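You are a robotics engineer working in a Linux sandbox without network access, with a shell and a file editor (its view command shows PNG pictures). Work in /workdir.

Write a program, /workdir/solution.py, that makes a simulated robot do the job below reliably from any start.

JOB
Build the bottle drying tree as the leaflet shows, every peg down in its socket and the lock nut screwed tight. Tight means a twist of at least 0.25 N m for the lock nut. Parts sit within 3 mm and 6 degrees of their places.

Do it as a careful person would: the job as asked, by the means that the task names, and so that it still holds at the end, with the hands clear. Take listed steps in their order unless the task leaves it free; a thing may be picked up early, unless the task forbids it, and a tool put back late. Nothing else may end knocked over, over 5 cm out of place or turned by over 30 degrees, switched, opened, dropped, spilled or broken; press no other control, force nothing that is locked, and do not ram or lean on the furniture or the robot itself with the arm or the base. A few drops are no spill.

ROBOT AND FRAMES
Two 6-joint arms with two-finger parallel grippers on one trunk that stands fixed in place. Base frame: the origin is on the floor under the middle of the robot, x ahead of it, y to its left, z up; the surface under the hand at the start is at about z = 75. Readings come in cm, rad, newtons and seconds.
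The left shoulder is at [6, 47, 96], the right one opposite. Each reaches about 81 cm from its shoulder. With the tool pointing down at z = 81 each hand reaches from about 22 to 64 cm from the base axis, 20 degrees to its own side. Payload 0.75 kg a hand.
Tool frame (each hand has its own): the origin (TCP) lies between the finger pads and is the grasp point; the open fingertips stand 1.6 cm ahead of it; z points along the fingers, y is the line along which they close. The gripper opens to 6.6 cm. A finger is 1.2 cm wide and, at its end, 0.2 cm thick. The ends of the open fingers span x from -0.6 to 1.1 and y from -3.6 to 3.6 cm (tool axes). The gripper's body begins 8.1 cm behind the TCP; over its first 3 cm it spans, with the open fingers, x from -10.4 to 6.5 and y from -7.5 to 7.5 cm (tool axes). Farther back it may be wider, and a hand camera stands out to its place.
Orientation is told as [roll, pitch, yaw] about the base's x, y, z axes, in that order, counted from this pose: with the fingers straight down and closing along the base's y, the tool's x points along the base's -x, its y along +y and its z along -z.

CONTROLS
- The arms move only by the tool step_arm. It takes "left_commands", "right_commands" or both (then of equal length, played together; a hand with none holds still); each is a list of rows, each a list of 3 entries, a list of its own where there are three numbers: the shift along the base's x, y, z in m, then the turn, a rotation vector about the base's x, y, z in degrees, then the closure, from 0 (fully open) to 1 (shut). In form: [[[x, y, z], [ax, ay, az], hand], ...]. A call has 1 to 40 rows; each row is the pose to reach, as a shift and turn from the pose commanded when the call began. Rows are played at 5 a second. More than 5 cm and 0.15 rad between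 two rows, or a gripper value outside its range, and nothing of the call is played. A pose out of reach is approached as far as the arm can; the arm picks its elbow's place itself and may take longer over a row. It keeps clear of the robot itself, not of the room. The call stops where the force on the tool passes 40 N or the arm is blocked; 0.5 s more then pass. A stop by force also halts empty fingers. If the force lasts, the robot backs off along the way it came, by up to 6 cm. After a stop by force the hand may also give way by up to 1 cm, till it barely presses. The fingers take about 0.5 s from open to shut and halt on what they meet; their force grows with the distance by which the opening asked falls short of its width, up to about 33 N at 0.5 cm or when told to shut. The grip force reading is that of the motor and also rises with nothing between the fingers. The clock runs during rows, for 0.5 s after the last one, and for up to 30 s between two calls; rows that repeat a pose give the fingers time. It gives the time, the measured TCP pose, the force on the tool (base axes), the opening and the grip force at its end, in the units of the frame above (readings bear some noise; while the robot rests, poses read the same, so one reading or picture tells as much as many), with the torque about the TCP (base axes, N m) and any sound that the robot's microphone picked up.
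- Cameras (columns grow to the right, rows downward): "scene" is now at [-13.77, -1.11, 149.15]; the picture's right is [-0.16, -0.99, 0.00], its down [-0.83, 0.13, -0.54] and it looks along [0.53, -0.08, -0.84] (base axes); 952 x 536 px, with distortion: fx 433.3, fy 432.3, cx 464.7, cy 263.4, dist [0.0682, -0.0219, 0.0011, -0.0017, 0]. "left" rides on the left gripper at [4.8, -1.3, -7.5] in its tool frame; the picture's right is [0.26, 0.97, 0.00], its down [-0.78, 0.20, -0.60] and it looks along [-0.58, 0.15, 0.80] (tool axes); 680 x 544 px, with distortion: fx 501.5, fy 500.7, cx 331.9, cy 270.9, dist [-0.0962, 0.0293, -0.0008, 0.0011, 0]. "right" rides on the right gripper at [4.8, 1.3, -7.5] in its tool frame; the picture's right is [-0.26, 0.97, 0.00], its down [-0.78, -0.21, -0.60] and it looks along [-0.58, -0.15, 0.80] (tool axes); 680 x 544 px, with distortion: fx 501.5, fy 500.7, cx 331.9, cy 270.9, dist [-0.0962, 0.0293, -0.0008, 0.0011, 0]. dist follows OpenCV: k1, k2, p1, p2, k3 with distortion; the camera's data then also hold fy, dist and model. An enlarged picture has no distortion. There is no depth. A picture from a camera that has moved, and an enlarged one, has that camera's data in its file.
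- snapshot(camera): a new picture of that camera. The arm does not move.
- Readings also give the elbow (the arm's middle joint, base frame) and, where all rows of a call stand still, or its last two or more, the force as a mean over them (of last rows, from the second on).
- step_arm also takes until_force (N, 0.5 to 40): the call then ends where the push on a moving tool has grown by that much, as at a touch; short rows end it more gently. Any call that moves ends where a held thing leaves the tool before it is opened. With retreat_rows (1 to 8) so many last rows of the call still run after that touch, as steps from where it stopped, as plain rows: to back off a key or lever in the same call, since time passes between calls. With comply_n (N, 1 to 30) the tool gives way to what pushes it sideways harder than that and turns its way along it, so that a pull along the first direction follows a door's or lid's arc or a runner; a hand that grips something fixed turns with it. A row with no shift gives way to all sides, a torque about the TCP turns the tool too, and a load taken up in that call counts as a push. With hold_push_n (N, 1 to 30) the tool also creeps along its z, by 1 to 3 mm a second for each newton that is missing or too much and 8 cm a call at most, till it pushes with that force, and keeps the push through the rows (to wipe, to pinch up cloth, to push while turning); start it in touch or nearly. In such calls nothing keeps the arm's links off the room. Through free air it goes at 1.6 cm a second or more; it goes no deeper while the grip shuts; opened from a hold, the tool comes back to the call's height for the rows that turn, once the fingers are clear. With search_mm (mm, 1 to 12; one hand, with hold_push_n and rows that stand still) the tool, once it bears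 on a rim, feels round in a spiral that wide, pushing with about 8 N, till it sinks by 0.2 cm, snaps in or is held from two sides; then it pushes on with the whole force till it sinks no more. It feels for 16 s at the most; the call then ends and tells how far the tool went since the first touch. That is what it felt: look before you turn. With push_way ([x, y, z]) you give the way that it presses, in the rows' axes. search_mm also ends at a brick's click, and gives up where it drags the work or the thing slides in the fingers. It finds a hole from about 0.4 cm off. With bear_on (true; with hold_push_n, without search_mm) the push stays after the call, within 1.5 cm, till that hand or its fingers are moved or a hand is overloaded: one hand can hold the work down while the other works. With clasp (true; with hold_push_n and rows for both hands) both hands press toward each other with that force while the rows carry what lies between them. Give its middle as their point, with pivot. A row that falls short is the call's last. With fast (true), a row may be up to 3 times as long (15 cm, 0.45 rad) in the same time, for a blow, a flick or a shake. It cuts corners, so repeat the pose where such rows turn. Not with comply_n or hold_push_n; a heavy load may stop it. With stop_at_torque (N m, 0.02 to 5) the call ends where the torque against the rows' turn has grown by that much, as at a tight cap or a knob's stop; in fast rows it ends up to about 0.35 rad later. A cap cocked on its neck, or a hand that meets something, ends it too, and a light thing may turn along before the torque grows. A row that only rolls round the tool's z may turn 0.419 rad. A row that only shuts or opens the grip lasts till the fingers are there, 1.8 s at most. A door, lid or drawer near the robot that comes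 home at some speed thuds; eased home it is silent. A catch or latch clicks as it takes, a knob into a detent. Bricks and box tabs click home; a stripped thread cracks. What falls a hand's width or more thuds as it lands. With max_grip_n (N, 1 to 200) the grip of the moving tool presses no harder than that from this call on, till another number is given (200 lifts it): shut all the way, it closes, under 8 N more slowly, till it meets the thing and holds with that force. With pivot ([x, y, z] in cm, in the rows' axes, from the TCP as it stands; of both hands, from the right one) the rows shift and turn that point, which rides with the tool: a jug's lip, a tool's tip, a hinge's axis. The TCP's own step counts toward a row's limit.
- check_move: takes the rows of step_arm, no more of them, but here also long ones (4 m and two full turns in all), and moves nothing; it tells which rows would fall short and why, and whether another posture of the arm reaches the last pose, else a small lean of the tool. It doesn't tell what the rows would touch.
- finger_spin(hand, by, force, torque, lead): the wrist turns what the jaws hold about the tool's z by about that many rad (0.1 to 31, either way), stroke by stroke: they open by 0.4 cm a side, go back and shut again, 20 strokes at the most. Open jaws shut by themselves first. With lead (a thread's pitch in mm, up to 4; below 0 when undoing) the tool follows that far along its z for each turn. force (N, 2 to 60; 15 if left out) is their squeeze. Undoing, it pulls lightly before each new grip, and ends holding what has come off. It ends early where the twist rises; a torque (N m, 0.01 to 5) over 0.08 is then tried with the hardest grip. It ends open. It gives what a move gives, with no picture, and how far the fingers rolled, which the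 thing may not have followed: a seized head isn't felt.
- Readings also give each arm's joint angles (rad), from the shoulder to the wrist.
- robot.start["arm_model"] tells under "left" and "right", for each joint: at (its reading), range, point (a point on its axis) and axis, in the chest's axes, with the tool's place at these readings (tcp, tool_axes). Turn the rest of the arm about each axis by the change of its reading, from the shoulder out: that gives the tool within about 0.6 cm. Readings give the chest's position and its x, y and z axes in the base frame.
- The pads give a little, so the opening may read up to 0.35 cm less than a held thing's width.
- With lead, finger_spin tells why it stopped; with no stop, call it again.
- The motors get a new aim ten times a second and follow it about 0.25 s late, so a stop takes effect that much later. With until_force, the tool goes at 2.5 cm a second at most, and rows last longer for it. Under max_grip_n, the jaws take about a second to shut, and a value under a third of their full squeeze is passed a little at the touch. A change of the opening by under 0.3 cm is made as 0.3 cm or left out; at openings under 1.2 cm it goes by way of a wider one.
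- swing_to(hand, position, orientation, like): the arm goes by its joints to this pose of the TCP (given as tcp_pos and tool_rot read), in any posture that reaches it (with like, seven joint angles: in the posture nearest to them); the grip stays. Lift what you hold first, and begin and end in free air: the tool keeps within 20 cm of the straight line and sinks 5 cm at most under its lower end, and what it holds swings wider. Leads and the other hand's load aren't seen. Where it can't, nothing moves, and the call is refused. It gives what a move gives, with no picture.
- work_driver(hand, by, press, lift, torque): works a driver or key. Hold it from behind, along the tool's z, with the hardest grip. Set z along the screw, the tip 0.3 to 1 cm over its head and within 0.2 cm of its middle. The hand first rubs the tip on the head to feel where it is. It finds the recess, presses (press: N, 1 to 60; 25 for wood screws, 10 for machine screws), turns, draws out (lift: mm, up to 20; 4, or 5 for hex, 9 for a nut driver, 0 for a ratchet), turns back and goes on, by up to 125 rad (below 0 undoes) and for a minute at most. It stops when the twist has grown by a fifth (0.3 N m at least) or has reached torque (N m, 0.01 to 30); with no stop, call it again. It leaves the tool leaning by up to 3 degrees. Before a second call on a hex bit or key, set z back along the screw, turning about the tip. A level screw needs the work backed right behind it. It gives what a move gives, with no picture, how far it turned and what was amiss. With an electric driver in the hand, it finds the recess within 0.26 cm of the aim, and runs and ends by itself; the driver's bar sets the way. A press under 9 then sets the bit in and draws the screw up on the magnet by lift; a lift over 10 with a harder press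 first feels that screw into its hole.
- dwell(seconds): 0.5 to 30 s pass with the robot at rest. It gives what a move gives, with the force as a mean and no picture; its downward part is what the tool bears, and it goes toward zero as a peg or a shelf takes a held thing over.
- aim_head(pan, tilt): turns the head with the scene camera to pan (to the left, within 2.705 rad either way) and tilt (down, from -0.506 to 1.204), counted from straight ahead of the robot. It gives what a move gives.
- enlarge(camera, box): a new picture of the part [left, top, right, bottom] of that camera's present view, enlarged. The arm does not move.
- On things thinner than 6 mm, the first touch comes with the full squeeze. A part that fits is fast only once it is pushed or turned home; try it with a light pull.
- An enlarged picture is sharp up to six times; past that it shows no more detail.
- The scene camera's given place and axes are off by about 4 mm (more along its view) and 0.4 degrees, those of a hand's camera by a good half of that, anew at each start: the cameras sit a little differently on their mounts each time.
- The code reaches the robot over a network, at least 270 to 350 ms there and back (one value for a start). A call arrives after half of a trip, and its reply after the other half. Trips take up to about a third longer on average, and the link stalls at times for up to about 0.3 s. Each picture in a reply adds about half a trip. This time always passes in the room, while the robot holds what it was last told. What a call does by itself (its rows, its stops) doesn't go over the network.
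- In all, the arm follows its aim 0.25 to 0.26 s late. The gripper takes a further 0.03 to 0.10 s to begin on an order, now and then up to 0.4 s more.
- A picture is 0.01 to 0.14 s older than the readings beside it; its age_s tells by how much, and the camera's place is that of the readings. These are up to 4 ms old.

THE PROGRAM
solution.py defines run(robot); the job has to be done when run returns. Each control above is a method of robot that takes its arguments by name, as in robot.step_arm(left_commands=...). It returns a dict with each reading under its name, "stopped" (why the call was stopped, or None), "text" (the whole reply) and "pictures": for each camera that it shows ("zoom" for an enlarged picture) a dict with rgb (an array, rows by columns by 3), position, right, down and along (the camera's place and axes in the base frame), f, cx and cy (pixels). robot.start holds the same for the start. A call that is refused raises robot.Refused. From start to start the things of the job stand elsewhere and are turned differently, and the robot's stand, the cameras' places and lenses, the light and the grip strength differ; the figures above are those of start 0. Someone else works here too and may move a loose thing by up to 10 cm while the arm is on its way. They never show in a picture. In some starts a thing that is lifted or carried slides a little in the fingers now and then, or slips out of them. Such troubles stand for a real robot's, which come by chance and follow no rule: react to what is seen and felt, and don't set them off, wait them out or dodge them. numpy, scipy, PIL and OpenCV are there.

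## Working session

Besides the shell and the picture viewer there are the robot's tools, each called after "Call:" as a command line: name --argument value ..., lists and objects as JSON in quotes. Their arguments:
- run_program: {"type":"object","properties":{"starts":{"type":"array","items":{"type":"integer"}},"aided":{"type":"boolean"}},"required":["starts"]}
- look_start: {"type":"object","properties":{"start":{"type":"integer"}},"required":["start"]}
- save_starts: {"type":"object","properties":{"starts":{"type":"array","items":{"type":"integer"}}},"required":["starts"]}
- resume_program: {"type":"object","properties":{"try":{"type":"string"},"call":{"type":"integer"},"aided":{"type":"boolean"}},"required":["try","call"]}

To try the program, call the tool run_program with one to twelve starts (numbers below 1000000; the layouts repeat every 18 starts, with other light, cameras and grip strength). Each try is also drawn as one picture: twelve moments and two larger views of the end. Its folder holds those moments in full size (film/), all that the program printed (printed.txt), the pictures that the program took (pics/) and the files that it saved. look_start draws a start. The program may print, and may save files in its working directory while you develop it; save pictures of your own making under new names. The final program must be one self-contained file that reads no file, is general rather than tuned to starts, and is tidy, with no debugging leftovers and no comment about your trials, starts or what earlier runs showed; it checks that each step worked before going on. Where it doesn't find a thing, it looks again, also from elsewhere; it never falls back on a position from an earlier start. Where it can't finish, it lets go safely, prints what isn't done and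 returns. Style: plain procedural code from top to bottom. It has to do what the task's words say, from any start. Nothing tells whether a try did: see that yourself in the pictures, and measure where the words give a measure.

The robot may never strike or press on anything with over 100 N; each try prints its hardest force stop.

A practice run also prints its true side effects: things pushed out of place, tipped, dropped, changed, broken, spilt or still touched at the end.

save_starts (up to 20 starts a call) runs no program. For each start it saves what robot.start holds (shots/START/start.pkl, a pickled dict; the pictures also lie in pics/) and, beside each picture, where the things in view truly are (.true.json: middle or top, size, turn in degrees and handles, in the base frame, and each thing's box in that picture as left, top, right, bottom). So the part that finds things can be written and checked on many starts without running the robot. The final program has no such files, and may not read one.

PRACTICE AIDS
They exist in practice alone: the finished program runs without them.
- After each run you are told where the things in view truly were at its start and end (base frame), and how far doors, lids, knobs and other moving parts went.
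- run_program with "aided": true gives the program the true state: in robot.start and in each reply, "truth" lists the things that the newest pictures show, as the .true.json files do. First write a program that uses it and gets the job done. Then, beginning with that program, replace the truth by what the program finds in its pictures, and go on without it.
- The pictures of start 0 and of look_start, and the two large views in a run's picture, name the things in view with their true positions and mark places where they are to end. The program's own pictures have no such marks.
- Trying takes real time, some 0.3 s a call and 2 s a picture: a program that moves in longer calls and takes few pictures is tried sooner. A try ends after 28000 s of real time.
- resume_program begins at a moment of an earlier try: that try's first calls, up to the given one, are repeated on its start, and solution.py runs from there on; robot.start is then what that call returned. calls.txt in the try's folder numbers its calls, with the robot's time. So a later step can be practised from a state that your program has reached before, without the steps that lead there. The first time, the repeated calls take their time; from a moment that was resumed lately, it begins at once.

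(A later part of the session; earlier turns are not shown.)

Call:
run_program --starts '[0,1,2,3,5,6,8,9,10,12,13,16]'

```text
start 0: the program ran to its end; ended at 445 s after 168 calls; force stops 0; side effects: none; picture: runs/021_start0/film.png
truly, at the start (base frame, cm): spacer ring middle [36.2, -35.2, 77.2], turned -86.0 degrees; peg hub middle [52.6, -30.1, 78.5], turned -17.0 degrees; long peg middle [49.0, 24.2, 81.9], turned -90.0 degrees; long peg middle [49.0, 19.8, 81.9], turned -90.0 degrees; long peg middle [49.0, 15.4, 81.9], turned -90.0 degrees; long peg middle [49.0, 11.0, 81.9], turned -90.0 degrees; spacer ring middle [28.9, -36.9, 77.2], turned -143.0 degrees; peg hub middle [50.6, -50.6, 77.7], turned -110.0 degrees; long peg middle [54.5, 24.2, 81.9], turned -90.0 degrees; long peg middle [54.5, 19.8, 81.9], turned -90.0 degrees; long peg middle [54.5, 15.4, 81.9], turned -90.0 degrees; long peg middle [54.5, 11.0, 81.9], turned -90.0 degrees; spacer ring middle [62.6, -36.7, 77.2], turned -103.0 degrees; peg hub middle [34.1, -50.8, 77.7], turned 116.0 degrees; short peg middle [39.5, 24.2, 80.2], turned -90.0 degrees; short peg middle [39.5, 19.8, 80.2], turned -90.0 degrees
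truly, at the end (base frame, cm): spacer ring middle [36.2, -35.2, 77.2], turned -85.0 degrees; peg hub middle [52.6, -30.1, 78.5], turned -17.0 degrees; long peg middle [49.0, 24.2, 81.9], turned -89.0 degrees; long peg middle [49.0, 19.8, 81.9], turned -90.0 degrees; long peg middle [49.0, 15.4, 81.9], turned -90.0 degrees; long peg middle [49.0, 11.0, 81.9], turned -90.0 degrees; spacer ring middle [28.9, -36.9, 77.2], turned -143.0 degrees; peg hub middle [50.6, -50.6, 77.7], turned -110.0 degrees; long peg middle [54.5, 24.2, 81.9], turned -90.0 degrees; long peg middle [54.5, 19.8, 81.9], turned -90.0 degrees; long peg middle [54.5, 15.4, 81.9], turned -90.0 degrees; long peg middle [54.5, 11.0, 81.9], turned -90.0 degrees; spacer ring middle [47.4, -10.3, 79.2], turned -85.0 degrees; peg hub middle [47.4, -10.3, 82.5], turned -86.0 degrees; short peg middle [39.5, 24.2, 80.2], turned -90.0 degrees; short peg middle [39.5, 19.8, 80.2], turned -90.0 degrees
Step 3: the fingers have missed the stud.
Step 3: the long peg is not seen at its place.
Step 3: the long peg is not seen at its place.
Step 3: the long peg is not seen at its place.
Step 3: the long peg is not seen at its place.
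Not fitted: long peg, long peg, long peg, long peg, spacer ring, green hub, long peg, long peg, long peg, long peg, spacer ring, red hub, short peg, short peg, short peg, short peg, lock nut.
The lock nut is not tight.

start 1: the program ran to its end; ended at 862 s after 305 calls; force stops 0; side effects: none; picture: runs/021_start1/film.png
truly, at the start (base frame, cm): spacer ring middle [31.1, -12.2, 77.2], turned -19.0 degrees; peg hub middle [54.0, -24.8, 78.5], turned -90.0 degrees; long peg middle [49.0, 29.2, 81.9], turned -90.0 degrees; long peg middle [49.0, 24.8, 81.9], turned -90.0 degrees; long peg middle [49.0, 20.4, 81.9], turned -90.0 degrees; long peg middle [49.0, 16.0, 81.9], turned -90.0 degrees; spacer ring middle [45.5, -25.6, 77.2], turned -110.0 degrees; peg hub middle [52.8, -40.6, 78.5], turned -134.0 degrees; long peg middle [54.5, 29.2, 81.9], turned -90.0 degrees; long peg middle [54.5, 24.8, 81.9], turned -90.0 degrees; long peg middle [54.5, 20.4, 81.9], turned -90.0 degrees; long peg middle [54.5, 16.0, 81.9], turned -90.0 degrees; spacer ring middle [30.2, -31.5, 77.2], turned 123.0 degrees; peg hub middle [36.7, -42.2, 78.5], turned 93.0 degrees; short peg middle [39.5, 29.2, 80.2], turned -90.0 degrees; short peg middle [39.5, 24.8, 80.2], turned -90.0 degrees
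truly, at the end (base frame, cm): spacer ring middle [31.1, -12.2, 77.2], turned -19.0 degrees; peg hub middle [47.5, -5.5, 82.5], turned 6.0 degrees; long peg middle [39.7, 6.5, 78.2], turned -160.0 degrees; long peg middle [44.2, 26.8, 79.0], turned 79.0 degrees; long peg middle [49.0, 20.4, 81.9], turned -90.0 degrees; long peg middle [49.0, 16.0, 81.9], turned -90.0 degrees; spacer ring middle [47.4, -5.5, 79.2], turned 7.0 degrees; peg hub middle [52.8, -40.6, 78.5], turned -134.0 degrees; long peg middle [54.5, 29.2, 81.9], turned -90.0 degrees; long peg middle [54.5, 24.8, 81.9], turned -90.0 degrees; long peg middle [54.5, 20.4, 81.9], turned -90.0 degrees; long peg middle [54.5, 16.0, 81.9], turned -90.0 degrees; spacer ring middle [30.2, -31.5, 77.2], turned 123.0 degrees; peg hub middle [36.7, -42.2, 78.5], turned 93.0 degrees; short peg middle [39.5, 29.2, 80.2], turned -90.0 degrees; short peg middle [39.5, 24.8, 80.2], turned -90.0 degrees
Step 3: the peg is not seen in its socket.
Step 3: the long peg is not seen at its place.
Step 3: the long peg is not seen at its place.
Step 3: the long peg is not seen at its place.
Step 3: the long peg is not seen at its place.
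Not fitted: long peg, long peg, long peg, long peg, spacer ring, green hub, long peg, long peg, long peg, long peg, spacer ring, red hub, short peg, short peg, short peg, short peg, lock nut.
The lock nut is not tight.

start 2: the program ran to its end; ended at 393 s after 147 calls; force stops 0; side effects: none; picture: runs/021_start2/film.png
truly, at the start (base frame, cm): spacer ring middle [52.2, -29.7, 77.2], turned 97.0 degrees; peg hub middle [71.0, -41.2, 78.5], turned -6.0 degrees; long peg middle [59.0, 29.2, 81.9], turned -90.0 degrees; long peg middle [59.0, 24.8, 81.9], turned -90.0 degrees; long peg middle [59.0, 20.4, 81.9], turned -90.0 degrees; long peg middle [59.0, 16.0, 81.9], turned -90.0 degrees; spacer ring middle [59.5, -21.8, 77.2], turned 98.0 degrees; peg hub middle [58.0, -46.8, 77.3], turned -5.0 degrees; long peg middle [64.5, 29.2, 81.9], turned -90.0 degrees; long peg middle [64.5, 24.8, 81.9], turned -90.0 degrees; long peg middle [64.5, 20.4, 81.9], turned -90.0 degrees; long peg middle [64.5, 16.0, 81.9], turned -90.0 degrees; spacer ring middle [60.6, -33.1, 77.2], turned -1.0 degrees; peg hub middle [43.5, -42.2, 78.5], turned 48.0 degrees; short peg middle [49.5, 29.2, 80.2], turned -90.0 degrees; short peg middle [49.5, 24.8, 80.2], turned -90.0 degrees
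truly, at the end (base frame, cm): spacer ring middle [57.5, -5.3, 79.2], turned 91.0 degrees; peg hub middle [71.0, -41.2, 78.5], turned -6.0 degrees; long peg middle [59.0, 29.2, 81.9], turned -90.0 degrees; long peg middle [59.0, 24.8, 81.9], turned -90.0 degrees; long peg middle [59.0, 20.4, 81.9], turned -90.0 degrees; long peg middle [59.0, 16.0, 81.9], turned -90.0 degrees; spacer ring middle [59.5, -21.8, 77.2], turned 98.0 degrees; peg hub middle [58.0, -46.8, 77.3], turned -5.0 degrees; long peg middle [64.5, 29.2, 81.9], turned -90.0 degrees; long peg middle [64.5, 24.8, 81.9], turned -90.0 degrees; long peg middle [64.5, 20.4, 81.9], turned -90.0 degrees; long peg middle [64.5, 16.0, 81.9], turned -90.0 degrees; spacer ring middle [60.6, -33.1, 77.2], turned -1.0 degrees; peg hub middle [57.4, -5.3, 82.5], turned 1.0 degrees; short peg middle [49.5, 29.2, 80.2], turned -90.0 degrees; short peg middle [49.5, 24.8, 80.2], turned -90.0 degrees
Step 3: the fingers have missed the stud.
Step 3: the fingers have missed the stud.
Step 3: the fingers have missed the stud.
Step 3: the fingers have missed the stud.
Step 3: the fingers have missed the stud.
Not fitted: long peg, long peg, long peg, long peg, spacer ring, green hub, long peg, long peg, long peg, long peg, spacer ring, red hub, short peg, short peg, short peg, short peg, lock nut.
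The lock nut is not tight.

start 3: the program ran to its end; ended at 472 s after 192 calls; force stops 0; side effects: none; picture: runs/021_start3/film.png
truly, at the start (base frame, cm): spacer ring middle [41.0, -33.5, 77.2], turned 178.0 degrees; peg hub middle [54.0, -34.8, 78.5], turned -90.0 degrees; long peg middle [49.0, 19.2, 81.9], turned -90.0 degrees; long peg middle [49.0, 14.8, 81.9], turned -90.0 degrees; long peg middle [49.0, 10.4, 81.9], turned -90.0 degrees; long peg middle [49.0, 6.0, 81.9], turned -90.0 degrees; spacer ring middle [29.9, -32.8, 77.2], turned -101.0 degrees; peg hub middle [61.6, -49.4, 78.5], turned 75.0 degrees; long peg middle [54.5, 19.2, 81.9], turned -90.0 degrees; long peg middle [54.5, 14.8, 81.9], turned -90.0 degrees; long peg middle [54.5, 10.4, 81.9], turned -90.0 degrees; long peg middle [54.5, 6.0, 81.9], turned -90.0 degrees; spacer ring middle [31.5, -25.7, 77.2], turned 111.0 degrees; peg hub middle [36.9, -46.7, 78.5], turned -112.0 degrees; short peg middle [39.5, 19.2, 80.2], turned -90.0 degrees; short peg middle [39.5, 14.8, 80.2], turned -90.0 degrees
truly, at the end (base frame, cm): spacer ring middle [47.5, -15.4, 79.2], turned 91.0 degrees; peg hub middle [47.5, -15.3, 82.5], turned 0.0 degrees; long peg middle [49.0, 19.2, 81.9], turned -90.0 degrees; long peg middle [48.8, 2.7, 76.8], turned -120.0 degrees; long peg middle [49.0, 10.4, 81.9], turned -90.0 degrees; long peg middle [49.0, 6.0, 81.9], turned -90.0 degrees; spacer ring middle [29.9, -32.8, 77.2], turned -101.0 degrees; peg hub middle [61.6, -49.4, 78.5], turned 75.0 degrees; long peg middle [54.5, 19.2, 81.9], turned -90.0 degrees; long peg middle [54.5, 14.8, 81.9], turned -90.0 degrees; long peg middle [54.5, 10.4, 81.9], turned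 -90.0 degrees; long peg middle [54.5, 6.0, 81.9], turned -90.0 degrees; spacer ring middle [31.5, -25.7, 77.2], turned 111.0 degrees; peg hub middle [36.9, -46.7, 78.5], turned -112.0 degrees; short peg middle [39.5, 19.2, 80.2], turned -90.0 degrees; short peg middle [39.5, 14.8, 80.2], turned -90.0 degrees
Step 3: the fingers have missed the stud.
Step 3: the long peg is not seen at its place.
Step 3: the long peg is not seen at its place.
Step 3: the long peg is not seen at its place.
Step 3: the peg is not seen in its socket.
Not fitted: long peg, long peg, long peg, long peg, spacer ring, green hub, long peg, long peg, long peg, long peg, spacer ring, red hub, short peg, short peg, short peg, short peg, lock nut.
The lock nut is not tight.

start 5: the program ran to its end; ended at 475 s after 173 calls; force stops 0; side effects: none; picture: runs/021_start5/film.png
truly, at the start (base frame, cm): spacer ring middle [29.6, -38.3, 77.2], turned 30.0 degrees; peg hub middle [52.5, -30.4, 78.5], turned -24.0 degrees; long peg middle [49.0, 29.2, 81.9], turned -90.0 degrees; long peg middle [49.0, 24.8, 81.9], turned -90.0 degrees; long peg middle [49.0, 20.4, 81.9], turned -90.0 degrees; long peg middle [49.0, 16.0, 81.9], turned -90.0 degrees; spacer ring middle [29.0, -31.5, 77.2], turned -106.0 degrees; peg hub middle [49.2, -45.8, 77.8], turned 170.0 degrees; long peg middle [54.5, 29.2, 81.9], turned -90.0 degrees; long peg middle [54.5, 24.8, 81.9], turned -90.0 degrees; long peg middle [54.5, 20.4, 81.9], turned -90.0 degrees; long peg middle [54.5, 16.0, 81.9], turned -90.0 degrees; spacer ring middle [29.6, -21.0, 77.2], turned 46.0 degrees; peg hub middle [39.0, -35.8, 78.5], turned -90.0 degrees; short peg middle [39.5, 29.2, 80.2], turned -90.0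 degrees; short peg middle [39.5, 24.8, 80.2], turned -90.0 degrees
truly, at the end (base frame, cm): spacer ring middle [29.6, -38.3, 77.2], turned 30.0 degrees; peg hub middle [52.5, -30.4, 78.5], turned -24.0 degrees; long peg middle [54.0, 27.4, 79.0], turned 72.0 degrees; long peg middle [49.0, 24.8, 81.9], turned -90.0 degrees; long peg middle [49.0, 20.4, 81.9], turned -90.0 degrees; long peg middle [49.0, 16.0, 81.9], turned -90.0 degrees; spacer ring middle [29.0, -31.5, 77.2], turned -105.0 degrees; peg hub middle [49.2, -45.8, 77.8], turned 170.0 degrees; long peg middle [54.5, 29.2, 81.9], turned -91.0 degrees; long peg middle [54.5, 24.8, 81.9], turned -90.0 degrees; long peg middle [54.5, 20.4, 81.9], turned -90.0 degrees; long peg middle [54.5, 16.0, 81.9], turned -90.0 degrees; spacer ring middle [47.5, -5.4, 79.2], turned -91.0 degrees; peg hub middle [47.5, -5.4, 82.5], turned 0.0 degrees; short peg middle [39.5, 29.2, 80.2], turned -90.0 degrees; short peg middle [39.5, 24.8, 80.2], turned -90.0 degrees
Step 1: the spacer ring is not down on the stack.
Step 3: the long peg is not seen at its place.
Step 3: the long peg is not seen at its place.
Step 3: the long peg is not seen at its place.
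Step 3: the long peg is not seen at its place.
Step 3: the long peg is not seen at its place.
Not fitted: long peg, long peg, long peg, long peg, spacer ring, green hub, long peg, long peg, long peg, long peg, spacer ring, red hub, short peg, short peg, short peg, short peg, lock nut.
The lock nut is not tight.

start 6: the program ran to its end; ended at 717 s after 276 calls; force stops 0; side effects: none; picture: runs/021_start6/film.png
truly, at the start (base frame, cm): spacer ring middle [51.2, -45.3, 76.6], turned 65.0 degrees; peg hub middle [64.0, -24.8, 78.5], turned -90.0 degrees; long peg middle [59.0, 29.2, 81.9], turned -90.0 degrees; long peg middle [59.0, 24.8, 81.9], turned -90.0 degrees; long peg middle [59.0, 20.4, 81.9], turned -90.0 degrees; long peg middle [59.0, 16.0, 81.9], turned -90.0 degrees; spacer ring middle [45.0, -23.8, 77.2], turned -90.0 degrees; peg hub middle [64.9, -39.1, 78.5], turned -36.0 degrees; long peg middle [64.5, 29.2, 81.9], turned -90.0 degrees; long peg middle [64.5, 24.8, 81.9], turned -90.0 degrees; long peg middle [64.5, 20.4, 81.9], turned -90.0 degrees; long peg middle [64.5, 16.0, 81.9], turned -90.0 degrees; spacer ring middle [40.3, -32.3, 77.2], turned 110.0 degrees; peg hub middle [49.0, -35.8, 78.5], turned -90.0 degrees; short peg middle [49.5, 29.2, 80.2], turned -90.0 degrees; short peg middle [49.5, 24.8, 80.2], turned -90.0 degrees
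truly, at the end (base frame, cm): spacer ring middle [51.2, -45.3, 76.6], turned 64.0 degrees; peg hub middle [64.0, -24.8, 78.5], turned -90.0 degrees; long peg middle [47.0, 4.4, 78.2], turned -115.0 degrees; long peg middle [59.0, 24.8, 81.9], turned -90.0 degrees; long peg middle [59.0, 20.4, 81.9], turned -90.0 degrees; long peg middle [59.0, 16.0, 81.9], turned -90.0 degrees; spacer ring middle [45.0, -23.8, 77.2], turned -90.0 degrees; peg hub middle [64.9, -39.1, 78.5], turned -36.0 degrees; long peg middle [64.5, 29.2, 81.9], turned -90.0 degrees; long peg middle [64.5, 24.8, 81.9], turned -90.0 degrees; long peg middle [64.5, 20.4, 81.9], turned -90.0 degrees; long peg middle [64.5, 16.0, 81.9], turned -90.0 degrees; spacer ring middle [57.0, -5.6, 79.2], turned -175.0 degrees; peg hub middle [57.0, -5.7, 82.5], turned 5.0 degrees; short peg middle [49.5, 29.2, 80.2], turned -90.0 degrees; short peg middle [49.5, 24.8, 80.2], turned -90.0 degrees
Step 3: the fingers have missed the stud.
Step 3: the peg is not seen in its socket.
Step 3: the fingers have missed the stud.
Step 3: the fingers have missed the stud.
Step 3: the fingers have missed the stud.
Not fitted: long peg, long peg, long peg, long peg, spacer ring, green hub, long peg, long peg, long peg, long peg, spacer ring, red hub, short peg, short peg, short peg, short peg, lock nut.
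The lock nut is not tight.

start 8: the program ran to its end; ended at 247 s after 63 calls; force stops 0; side effects: none; picture: runs/021_start8/film.png
truly, at the start (base frame, cm): spacer ring middle [43.4, -45.8, 76.0], turned 6.0 degrees; peg hub middle [56.4, -26.1, 78.5], turned -174.0 degrees; long peg middle [54.0, 29.2, 81.9], turned -90.0 degrees; long peg middle [54.0, 24.8, 81.9], turned -90.0 degrees; long peg middle [54.0, 20.4, 81.9], turned -90.0 degrees; long peg middle [54.0, 16.0, 81.9], turned -90.0 degrees; spacer ring middle [45.2, -21.5, 77.2], turned 100.0 degrees; peg hub middle [56.6, -45.7, 77.7], turned -52.0 degrees; long peg middle [59.5, 29.2, 81.9], turned -90.0 degrees; long peg middle [59.5, 24.8, 81.9], turned -90.0 degrees; long peg middle [59.5, 20.4, 81.9], turned -90.0 degrees; long peg middle [59.5, 16.0, 81.9], turned -90.0 degrees; spacer ring middle [34.8, -14.5, 77.2], turned 23.0 degrees; peg hub middle [36.8, -33.0, 78.5], turned 4.0 degrees; short peg middle [44.5, 29.2, 80.2], turned -90.0 degrees; short peg middle [44.5, 24.8, 80.2], turned -90.0 degrees
truly, at the end (base frame, cm): spacer ring middle [43.4, -45.8, 76.0], turned 6.0 degrees; peg hub middle [56.4, -26.1, 78.5], turned -174.0 degrees; long peg middle [54.0, 29.2, 81.9], turned -90.0 degrees; long peg middle [54.0, 24.8, 81.9], turned -90.0 degrees; long peg middle [54.0, 20.4, 81.9], turned -90.0 degrees; long peg middle [54.0, 16.0, 81.9], turned -90.0 degrees; spacer ring middle [45.2, -21.5, 77.2], turned 100.0 degrees; peg hub middle [56.6, -45.7, 77.7], turned -52.0 degrees; long peg middle [59.5, 29.2, 81.9], turned -90.0 degrees; long peg middle [59.5, 24.8, 81.9], turned -90.0 degrees; long peg middle [59.5, 20.4, 81.9], turned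 -90.0 degrees; long peg middle [59.5, 16.0, 81.9], turned -90.0 degrees; spacer ring middle [34.8, -14.5, 77.2], turned 23.0 degrees; peg hub middle [36.8, -33.0, 78.5], turned 4.0 degrees; short peg middle [44.5, 29.2, 80.2], turned -90.0 degrees; short peg middle [44.5, 24.8, 80.2], turned -90.0 degrees
Step 1: the spacer ring is not where it was.
Step 1: the spacer ring is not where it was.
Step 1: the spacer ring is not where it was.
Step 1: the spacer ring is not where it was.
Step 1: the spacer ring is not where it was.
Not fitted: spacer ring, red hub, long peg, long peg, long peg, long peg, spacer ring, green hub, long peg, long peg, long peg, long peg, spacer ring, red hub, short peg, short peg, short peg, short peg, lock nut.
The lock nut is not tight.

start 9: the program ran to its end; ended at 517 s after 199 calls; force stops 0; side effects: none; picture: runs/021_start9/film.png
truly, at the start (base frame, cm): spacer ring middle [44.3, -21.9, 77.2], turned -54.0 degrees; peg hub middle [54.0, -19.8, 78.5], turned -90.0 degrees; long peg middle [49.0, 34.2, 81.9], turned -90.0 degrees; long peg middle [49.0, 29.8, 81.9], turned -90.0 degrees; long peg middle [49.0, 25.4, 81.9], turned -90.0 degrees; long peg middle [49.0, 21.0, 81.9], turned -90.0 degrees; spacer ring middle [44.3, -31.9, 77.2], turned 25.0 degrees; peg hub middle [55.2, -35.1, 78.5], turned 6.0 degrees; long peg middle [54.5, 34.2, 81.9], turned -90.0 degrees; long peg middle [54.5, 29.8, 81.9], turned -90.0 degrees; long peg middle [54.5, 25.4, 81.9], turned -90.0 degrees; long peg middle [54.5, 21.0, 81.9], turned -90.0 degrees; spacer ring middle [30.6, -16.6, 77.2], turned 95.0 degrees; peg hub middle [32.1, -29.9, 78.5], turned 165.0 degrees; short peg middle [39.5, 34.2,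 80.2], turned -90.0 degrees; short peg middle [39.5, 29.8, 80.2], turned -90.0 degrees
truly, at the end (base frame, cm): spacer ring middle [47.5, -0.5, 79.2], turned 4.0 degrees; peg hub middle [54.0, -19.8, 78.5], turned -90.0 degrees; long peg middle [49.0, 34.2, 81.9], turned -92.0 degrees; long peg middle [49.0, 29.8, 81.9], turned -90.0 degrees; long peg middle [49.0, 25.4, 81.9], turned -90.0 degrees; long peg middle [49.0, 21.0, 81.9], turned -90.0 degrees; spacer ring middle [48.9, -27.3, 77.2], turned 21.0 degrees; peg hub middle [55.2, -35.1, 78.5], turned 6.0 degrees; long peg middle [54.5, 34.2, 81.9], turned -90.0 degrees; long peg middle [54.5, 29.8, 81.9], turned -90.0 degrees; long peg middle [54.5, 25.4, 81.9], turned -90.0 degrees; long peg middle [54.5, 21.0, 81.9], turned -90.0 degrees; spacer ring middle [30.6, -16.6, 77.2], turned 95.0 degrees; peg hub middle [47.4, -0.5, 82.5], turned 95.0 degrees; short peg middle [39.5, 34.2, 80.2], turned -90.0 degrees; short peg middle [39.5, 29.8, 80.2], turned -90.0 degrees
Step 1: the spacer ring is not where it was.
Step 3: the long peg is not seen at its place.
Step 3: the long peg is not seen at its place.
Step 3: the long peg is not seen at its place.
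Step 3: the long peg is not seen at its place.
Step 3: the long peg is not seen at its place.
Not fitted: long peg, long peg, long peg, long peg, spacer ring, green hub, long peg, long peg, long peg, long peg, spacer ring, red hub, short peg, short peg, short peg, short peg, lock nut.
The lock nut is not tight.

start 10: the program ran to its end; ended at 894 s after 338 calls; force stops 0; side effects: none; picture: runs/021_start10/film.png
truly, at the start (base frame, cm): spacer ring middle [56.5, -44.4, 76.7], turned -160.0 degrees; peg hub middle [54.0, -24.8, 78.5], turned -90.0 degrees; long peg middle [49.0, 29.2, 81.9], turned -90.0 degrees; long peg middle [49.0, 24.8, 81.9], turned -90.0 degrees; long peg middle [49.0, 20.4, 81.9], turned -90.0 degrees; long peg middle [49.0, 16.0, 81.9], turned -90.0 degrees; spacer ring middle [30.0, -16.2, 77.2], turned 40.0 degrees; peg hub middle [39.2, -28.7, 78.5], turned -11.0 degrees; long peg middle [54.5, 29.2, 81.9], turned -90.0 degrees; long peg middle [54.5, 24.8, 81.9], turned -90.0 degrees; long peg middle [54.5, 20.4, 81.9], turned -90.0 degrees; long peg middle [54.5, 16.0, 81.9], turned -90.0 degrees; spacer ring middle [30.0, -37.1, 77.2], turned -54.0 degrees; peg hub middle [42.0, -45.6, 77.7], turned -172.0 degrees; short peg middle [39.5, 29.2, 80.2], turned -90.0 degrees; short peg middle [39.5, 24.8, 80.2], turned -90.0 degrees
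truly, at the end (base frame, cm): spacer ring middle [47.5, -5.3, 79.2], turned -80.0 degrees; peg hub middle [54.0, -24.8, 78.5], turned -90.0 degrees; long peg middle [38.1, 5.1, 78.2], turned -141.0 degrees; long peg middle [48.9, 24.9, 81.9], turned -84.0 degrees; long peg middle [49.0, 20.4, 81.9], turned -90.0 degrees; long peg middle [49.0, 16.0, 81.9], turned -90.0 degrees; spacer ring middle [30.0, -16.2, 77.2], turned 40.0 degrees; peg hub middle [39.2, -28.7, 78.5], turned -11.0 degrees; long peg middle [54.5, 29.2, 81.9], turned -90.0 degrees; long peg middle [54.5, 24.8, 81.9], turned -90.0 degrees; long peg middle [54.5, 20.4, 81.9], turned -90.0 degrees; long peg middle [54.5, 16.0, 81.9], turned -90.0 degrees; spacer ring middle [30.0, -37.1, 77.2], turned -54.0 degrees; peg hub middle [47.5, -5.3, 82.5], turned -173.0 degrees; short peg middle [39.5, 29.2, 80.2], turned -90.0 degrees; short peg middle [39.5, 24.8, 80.2], turned -90.0 degrees
Step 1: the spacer ring is not where it was.
Step 3: the peg is not seen in its socket.
Step 3: the long peg is not seen at its place.
Step 3: the long peg is not seen at its place.
Step 3: the long peg is not seen at its place.
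Step 3: the long peg is not seen at its place.
Not fitted: long peg, long peg, long peg, long peg, spacer ring, green hub, long peg, long peg, long peg, long peg, spacer ring, red hub, short peg, short peg, short peg, short peg, lock nut.
The lock nut is not tight.

start 12: the program ran to its end; ended at 446 s after 165 calls; force stops 0; side effects: none; picture: runs/021_start12/film.png
truly, at the start (base frame, cm): spacer ring middle [46.3, -40.2, 76.6], turned -180.0 degrees; peg hub middle [59.0, -19.8, 78.5], turned -90.0 degrees; long peg middle [54.0, 34.2, 81.9], turned -90.0 degrees; long peg middle [54.0, 29.8, 81.9], turned -90.0 degrees; long peg middle [54.0, 25.4, 81.9], turned -90.0 degrees; long peg middle [54.0, 21.0, 81.9], turned -90.0 degrees; spacer ring middle [41.7, -15.8, 77.2], turned 43.0 degrees; peg hub middle [66.5, -34.3, 78.5], turned -56.0 degrees; long peg middle [59.5, 34.2, 81.9], turned -90.0 degrees; long peg middle [59.5, 29.8, 81.9], turned -90.0 degrees; long peg middle [59.5, 25.4, 81.9], turned -90.0 degrees; long peg middle [59.5, 21.0, 81.9], turned -90.0 degrees; spacer ring middle [33.6, -11.0, 77.2], turned 144.0 degrees; peg hub middle [36.9, -31.2, 78.5], turned -78.0 degrees; short peg middle [44.5, 34.2, 80.2], turned -90.0 degrees; short peg middle [44.5, 29.8, 80.2], turned -90.0 degrees
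truly, at the end (base frame, cm): spacer ring middle [52.3, -0.1, 79.2], turned -89.0 degrees; peg hub middle [59.0, -19.8, 78.5], turned -90.0 degrees; long peg middle [54.0, 34.3, 81.9], turned -91.0 degrees; long peg middle [54.0, 29.8, 81.9], turned -90.0 degrees; long peg middle [54.0, 25.4, 81.9], turned -90.0 degrees; long peg middle [54.0, 21.0, 81.9], turned -90.0 degrees; spacer ring middle [41.7, -15.8, 77.2], turned 43.0 degrees; peg hub middle [66.5, -34.3, 78.5], turned -56.0 degrees; long peg middle [59.5, 34.2, 81.9], turned -90.0 degrees; long peg middle [59.5, 29.8, 81.9], turned -90.0 degrees; long peg middle [59.5, 25.4, 81.9], turned -90.0 degrees; long peg middle [59.5, 21.0, 81.9], turned -90.0 degrees; spacer ring middle [33.6, -11.0, 77.2], turned 144.0 degrees; peg hub middle [52.4, -0.2, 82.5], turned 1.0 degrees; short peg middle [44.5, 34.2, 80.2], turned -90.0 degrees; short peg middle [44.5, 29.8, 80.2], turned -90.0 degrees
Step 3: the fingers have missed the stud.
Step 3: the long peg is not seen at its place.
Step 3: the long peg is not seen at its place.
Step 3: the long peg is not seen at its place.
Step 3: the long peg is not seen at its place.
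Not fitted: long peg, long peg, long peg, long peg, spacer ring, green hub, long peg, long peg, long peg, long peg, spacer ring, red hub, short peg, short peg, short peg, short peg, lock nut.
The lock nut is not tight.

start 13: the program ran to its end; ended at 441 s after 175 calls; force stops 0; side effects: none; picture: runs/021_start13/film.png
truly, at the start (base frame, cm): spacer ring middle [45.1, -28.8, 77.2], turned 0.0 degrees; peg hub middle [54.0, -24.8, 78.5], turned -90.0 degrees; long peg middle [49.0, 29.2, 81.9], turned -90.0 degrees; long peg middle [49.0, 24.8, 81.9], turned -90.0 degrees; long peg middle [49.0, 20.4, 81.9], turned -90.0 degrees; long peg middle [49.0, 16.0, 81.9], turned -90.0 degrees; spacer ring middle [29.8, -30.3, 77.2], turned 45.0 degrees; peg hub middle [47.1, -45.7, 77.7], turned 148.0 degrees; long peg middle [54.5, 29.2, 81.9], turned -90.0 degrees; long peg middle [54.5, 24.8, 81.9], turned -90.0 degrees; long peg middle [54.5, 20.4, 81.9], turned -90.0 degrees; long peg middle [54.5, 16.0, 81.9], turned -90.0 degrees; spacer ring middle [38.4, -30.7, 77.2], turned -100.0 degrees; peg hub middle [33.5, -40.2, 78.5], turned 107.0 degrees; short peg middle [39.5, 29.2, 80.2], turned -90.0 degrees; short peg middle [39.5, 24.8, 80.2], turned -90.0 degrees
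truly, at the end (base frame, cm): spacer ring middle [47.4, -5.4, 79.2], turned -89.0 degrees; peg hub middle [47.4, -5.4, 82.5], turned 1.0 degrees; long peg middle [49.0, 29.2, 81.9], turned -121.0 degrees; long peg middle [49.0, 24.8, 81.9], turned -90.0 degrees; long peg middle [49.0, 20.4, 81.9], turned -90.0 degrees; long peg middle [49.0, 16.0, 81.9], turned -90.0 degrees; spacer ring middle [29.8, -30.3, 77.2], turned 45.0 degrees; peg hub middle [46.9, -45.7, 77.7], turned 134.0 degrees; long peg middle [54.5, 29.2, 81.9], turned -90.0 degrees; long peg middle [54.5, 24.8, 81.9], turned -90.0 degrees; long peg middle [54.5, 20.4, 81.9], turned -90.0 degrees; long peg middle [54.5, 16.0, 81.9], turned -90.0 degrees; spacer ring middle [38.4, -30.7, 77.2], turned -100.0 degrees; peg hub middle [33.5, -40.2, 78.5], turned 107.0 degrees; short peg middle [39.5, 29.2, 80.2], turned -90.0 degrees; short peg middle [39.5, 24.8, 80.2], turned -90.0 degrees
Step 3: the fingers have missed the stud.
Step 3: the long peg is not seen at its place.
Step 3: the long peg is not seen at its place.
Step 3: the long peg is not seen at its place.
Step 3: the long peg is not seen at its place.
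Not fitted: long peg, long peg, long peg, long peg, spacer ring, green hub, long peg, long peg, long peg, long peg, spacer ring, red hub, short peg, short peg, short peg, short peg, lock nut.
The lock nut is not tight.

start 16: the program ran to its end; ended at 404 s after 147 calls; force stops 0; side effects: none; picture: runs/021_start16/film.png
truly, at the start (base frame, cm): spacer ring middle [30.9, -20.3, 77.2], turned 170.0 degrees; peg hub middle [52.6, -32.7, 78.5], turned 87.0 degrees; long peg middle [49.0, 19.2, 81.9], turned -90.0 degrees; long peg middle [49.0, 14.8, 81.9], turned -90.0 degrees; long peg middle [49.0, 10.4, 81.9], turned -90.0 degrees; long peg middle [49.0, 6.0, 81.9], turned -90.0 degrees; spacer ring middle [61.5, -45.9, 77.2], turned 18.0 degrees; peg hub middle [44.3, -44.6, 78.5], turned 19.0 degrees; long peg middle [54.5, 19.2, 81.9], turned -90.0 degrees; long peg middle [54.5, 14.8, 81.9], turned -90.0 degrees; long peg middle [54.5, 10.4, 81.9], turned -90.0 degrees; long peg middle [54.5, 6.0, 81.9], turned -90.0 degrees; spacer ring middle [43.4, -54.5, 76.7], turned -9.0 degrees; peg hub middle [32.4, -51.4, 78.5], turned -106.0 degrees; short peg middle [39.5, 19.2, 80.2], turned -90.0 degrees; short peg middle [39.5, 14.8, 80.2], turned -90.0 degrees
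truly, at the end (base frame, cm): spacer ring middle [30.9, -20.3, 77.2], turned 170.0 degrees; peg hub middle [47.6, -15.4, 82.5], turned -178.0 degrees; long peg middle [49.0, 19.2, 81.9], turned -90.0 degrees; long peg middle [49.0, 14.8, 81.9], turned -90.0 degrees; long peg middle [49.0, 10.4, 81.9], turned -90.0 degrees; long peg middle [49.0, 6.0, 81.9], turned -90.0 degrees; spacer ring middle [61.5, -45.9, 77.2], turned 18.0 degrees; peg hub middle [44.3, -44.6, 78.5], turned 19.0 degrees; long peg middle [54.5, 19.2, 81.9], turned -90.0 degrees; long peg middle [54.5, 14.8, 81.9], turned -90.0 degrees; long peg middle [54.5, 10.4, 81.9], turned -90.0 degrees; long peg middle [54.5, 6.0, 81.9], turned -90.0 degrees; spacer ring middle [47.6, -15.4, 79.2], turned 91.0 degrees; peg hub middle [32.4, -51.4, 78.5], turned -106.0 degrees; short peg middle [39.5, 19.2, 80.2], turned -90.0 degrees; short peg middle [39.5, 14.8, 80.2], turned -90.0 degrees
Step 3: the fingers have missed the stud.
Step 3: the fingers have missed the stud.
Step 3: the fingers have missed the stud.
Step 3: the fingers have missed the stud.
Step 3: the fingers have missed the stud.
Not fitted: long peg, long peg, long peg, long peg, spacer ring, green hub, long peg, long peg, long peg, long peg, spacer ring, red hub, short peg, short peg, short peg, short peg, lock nut.
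The lock nut is not tight.
```

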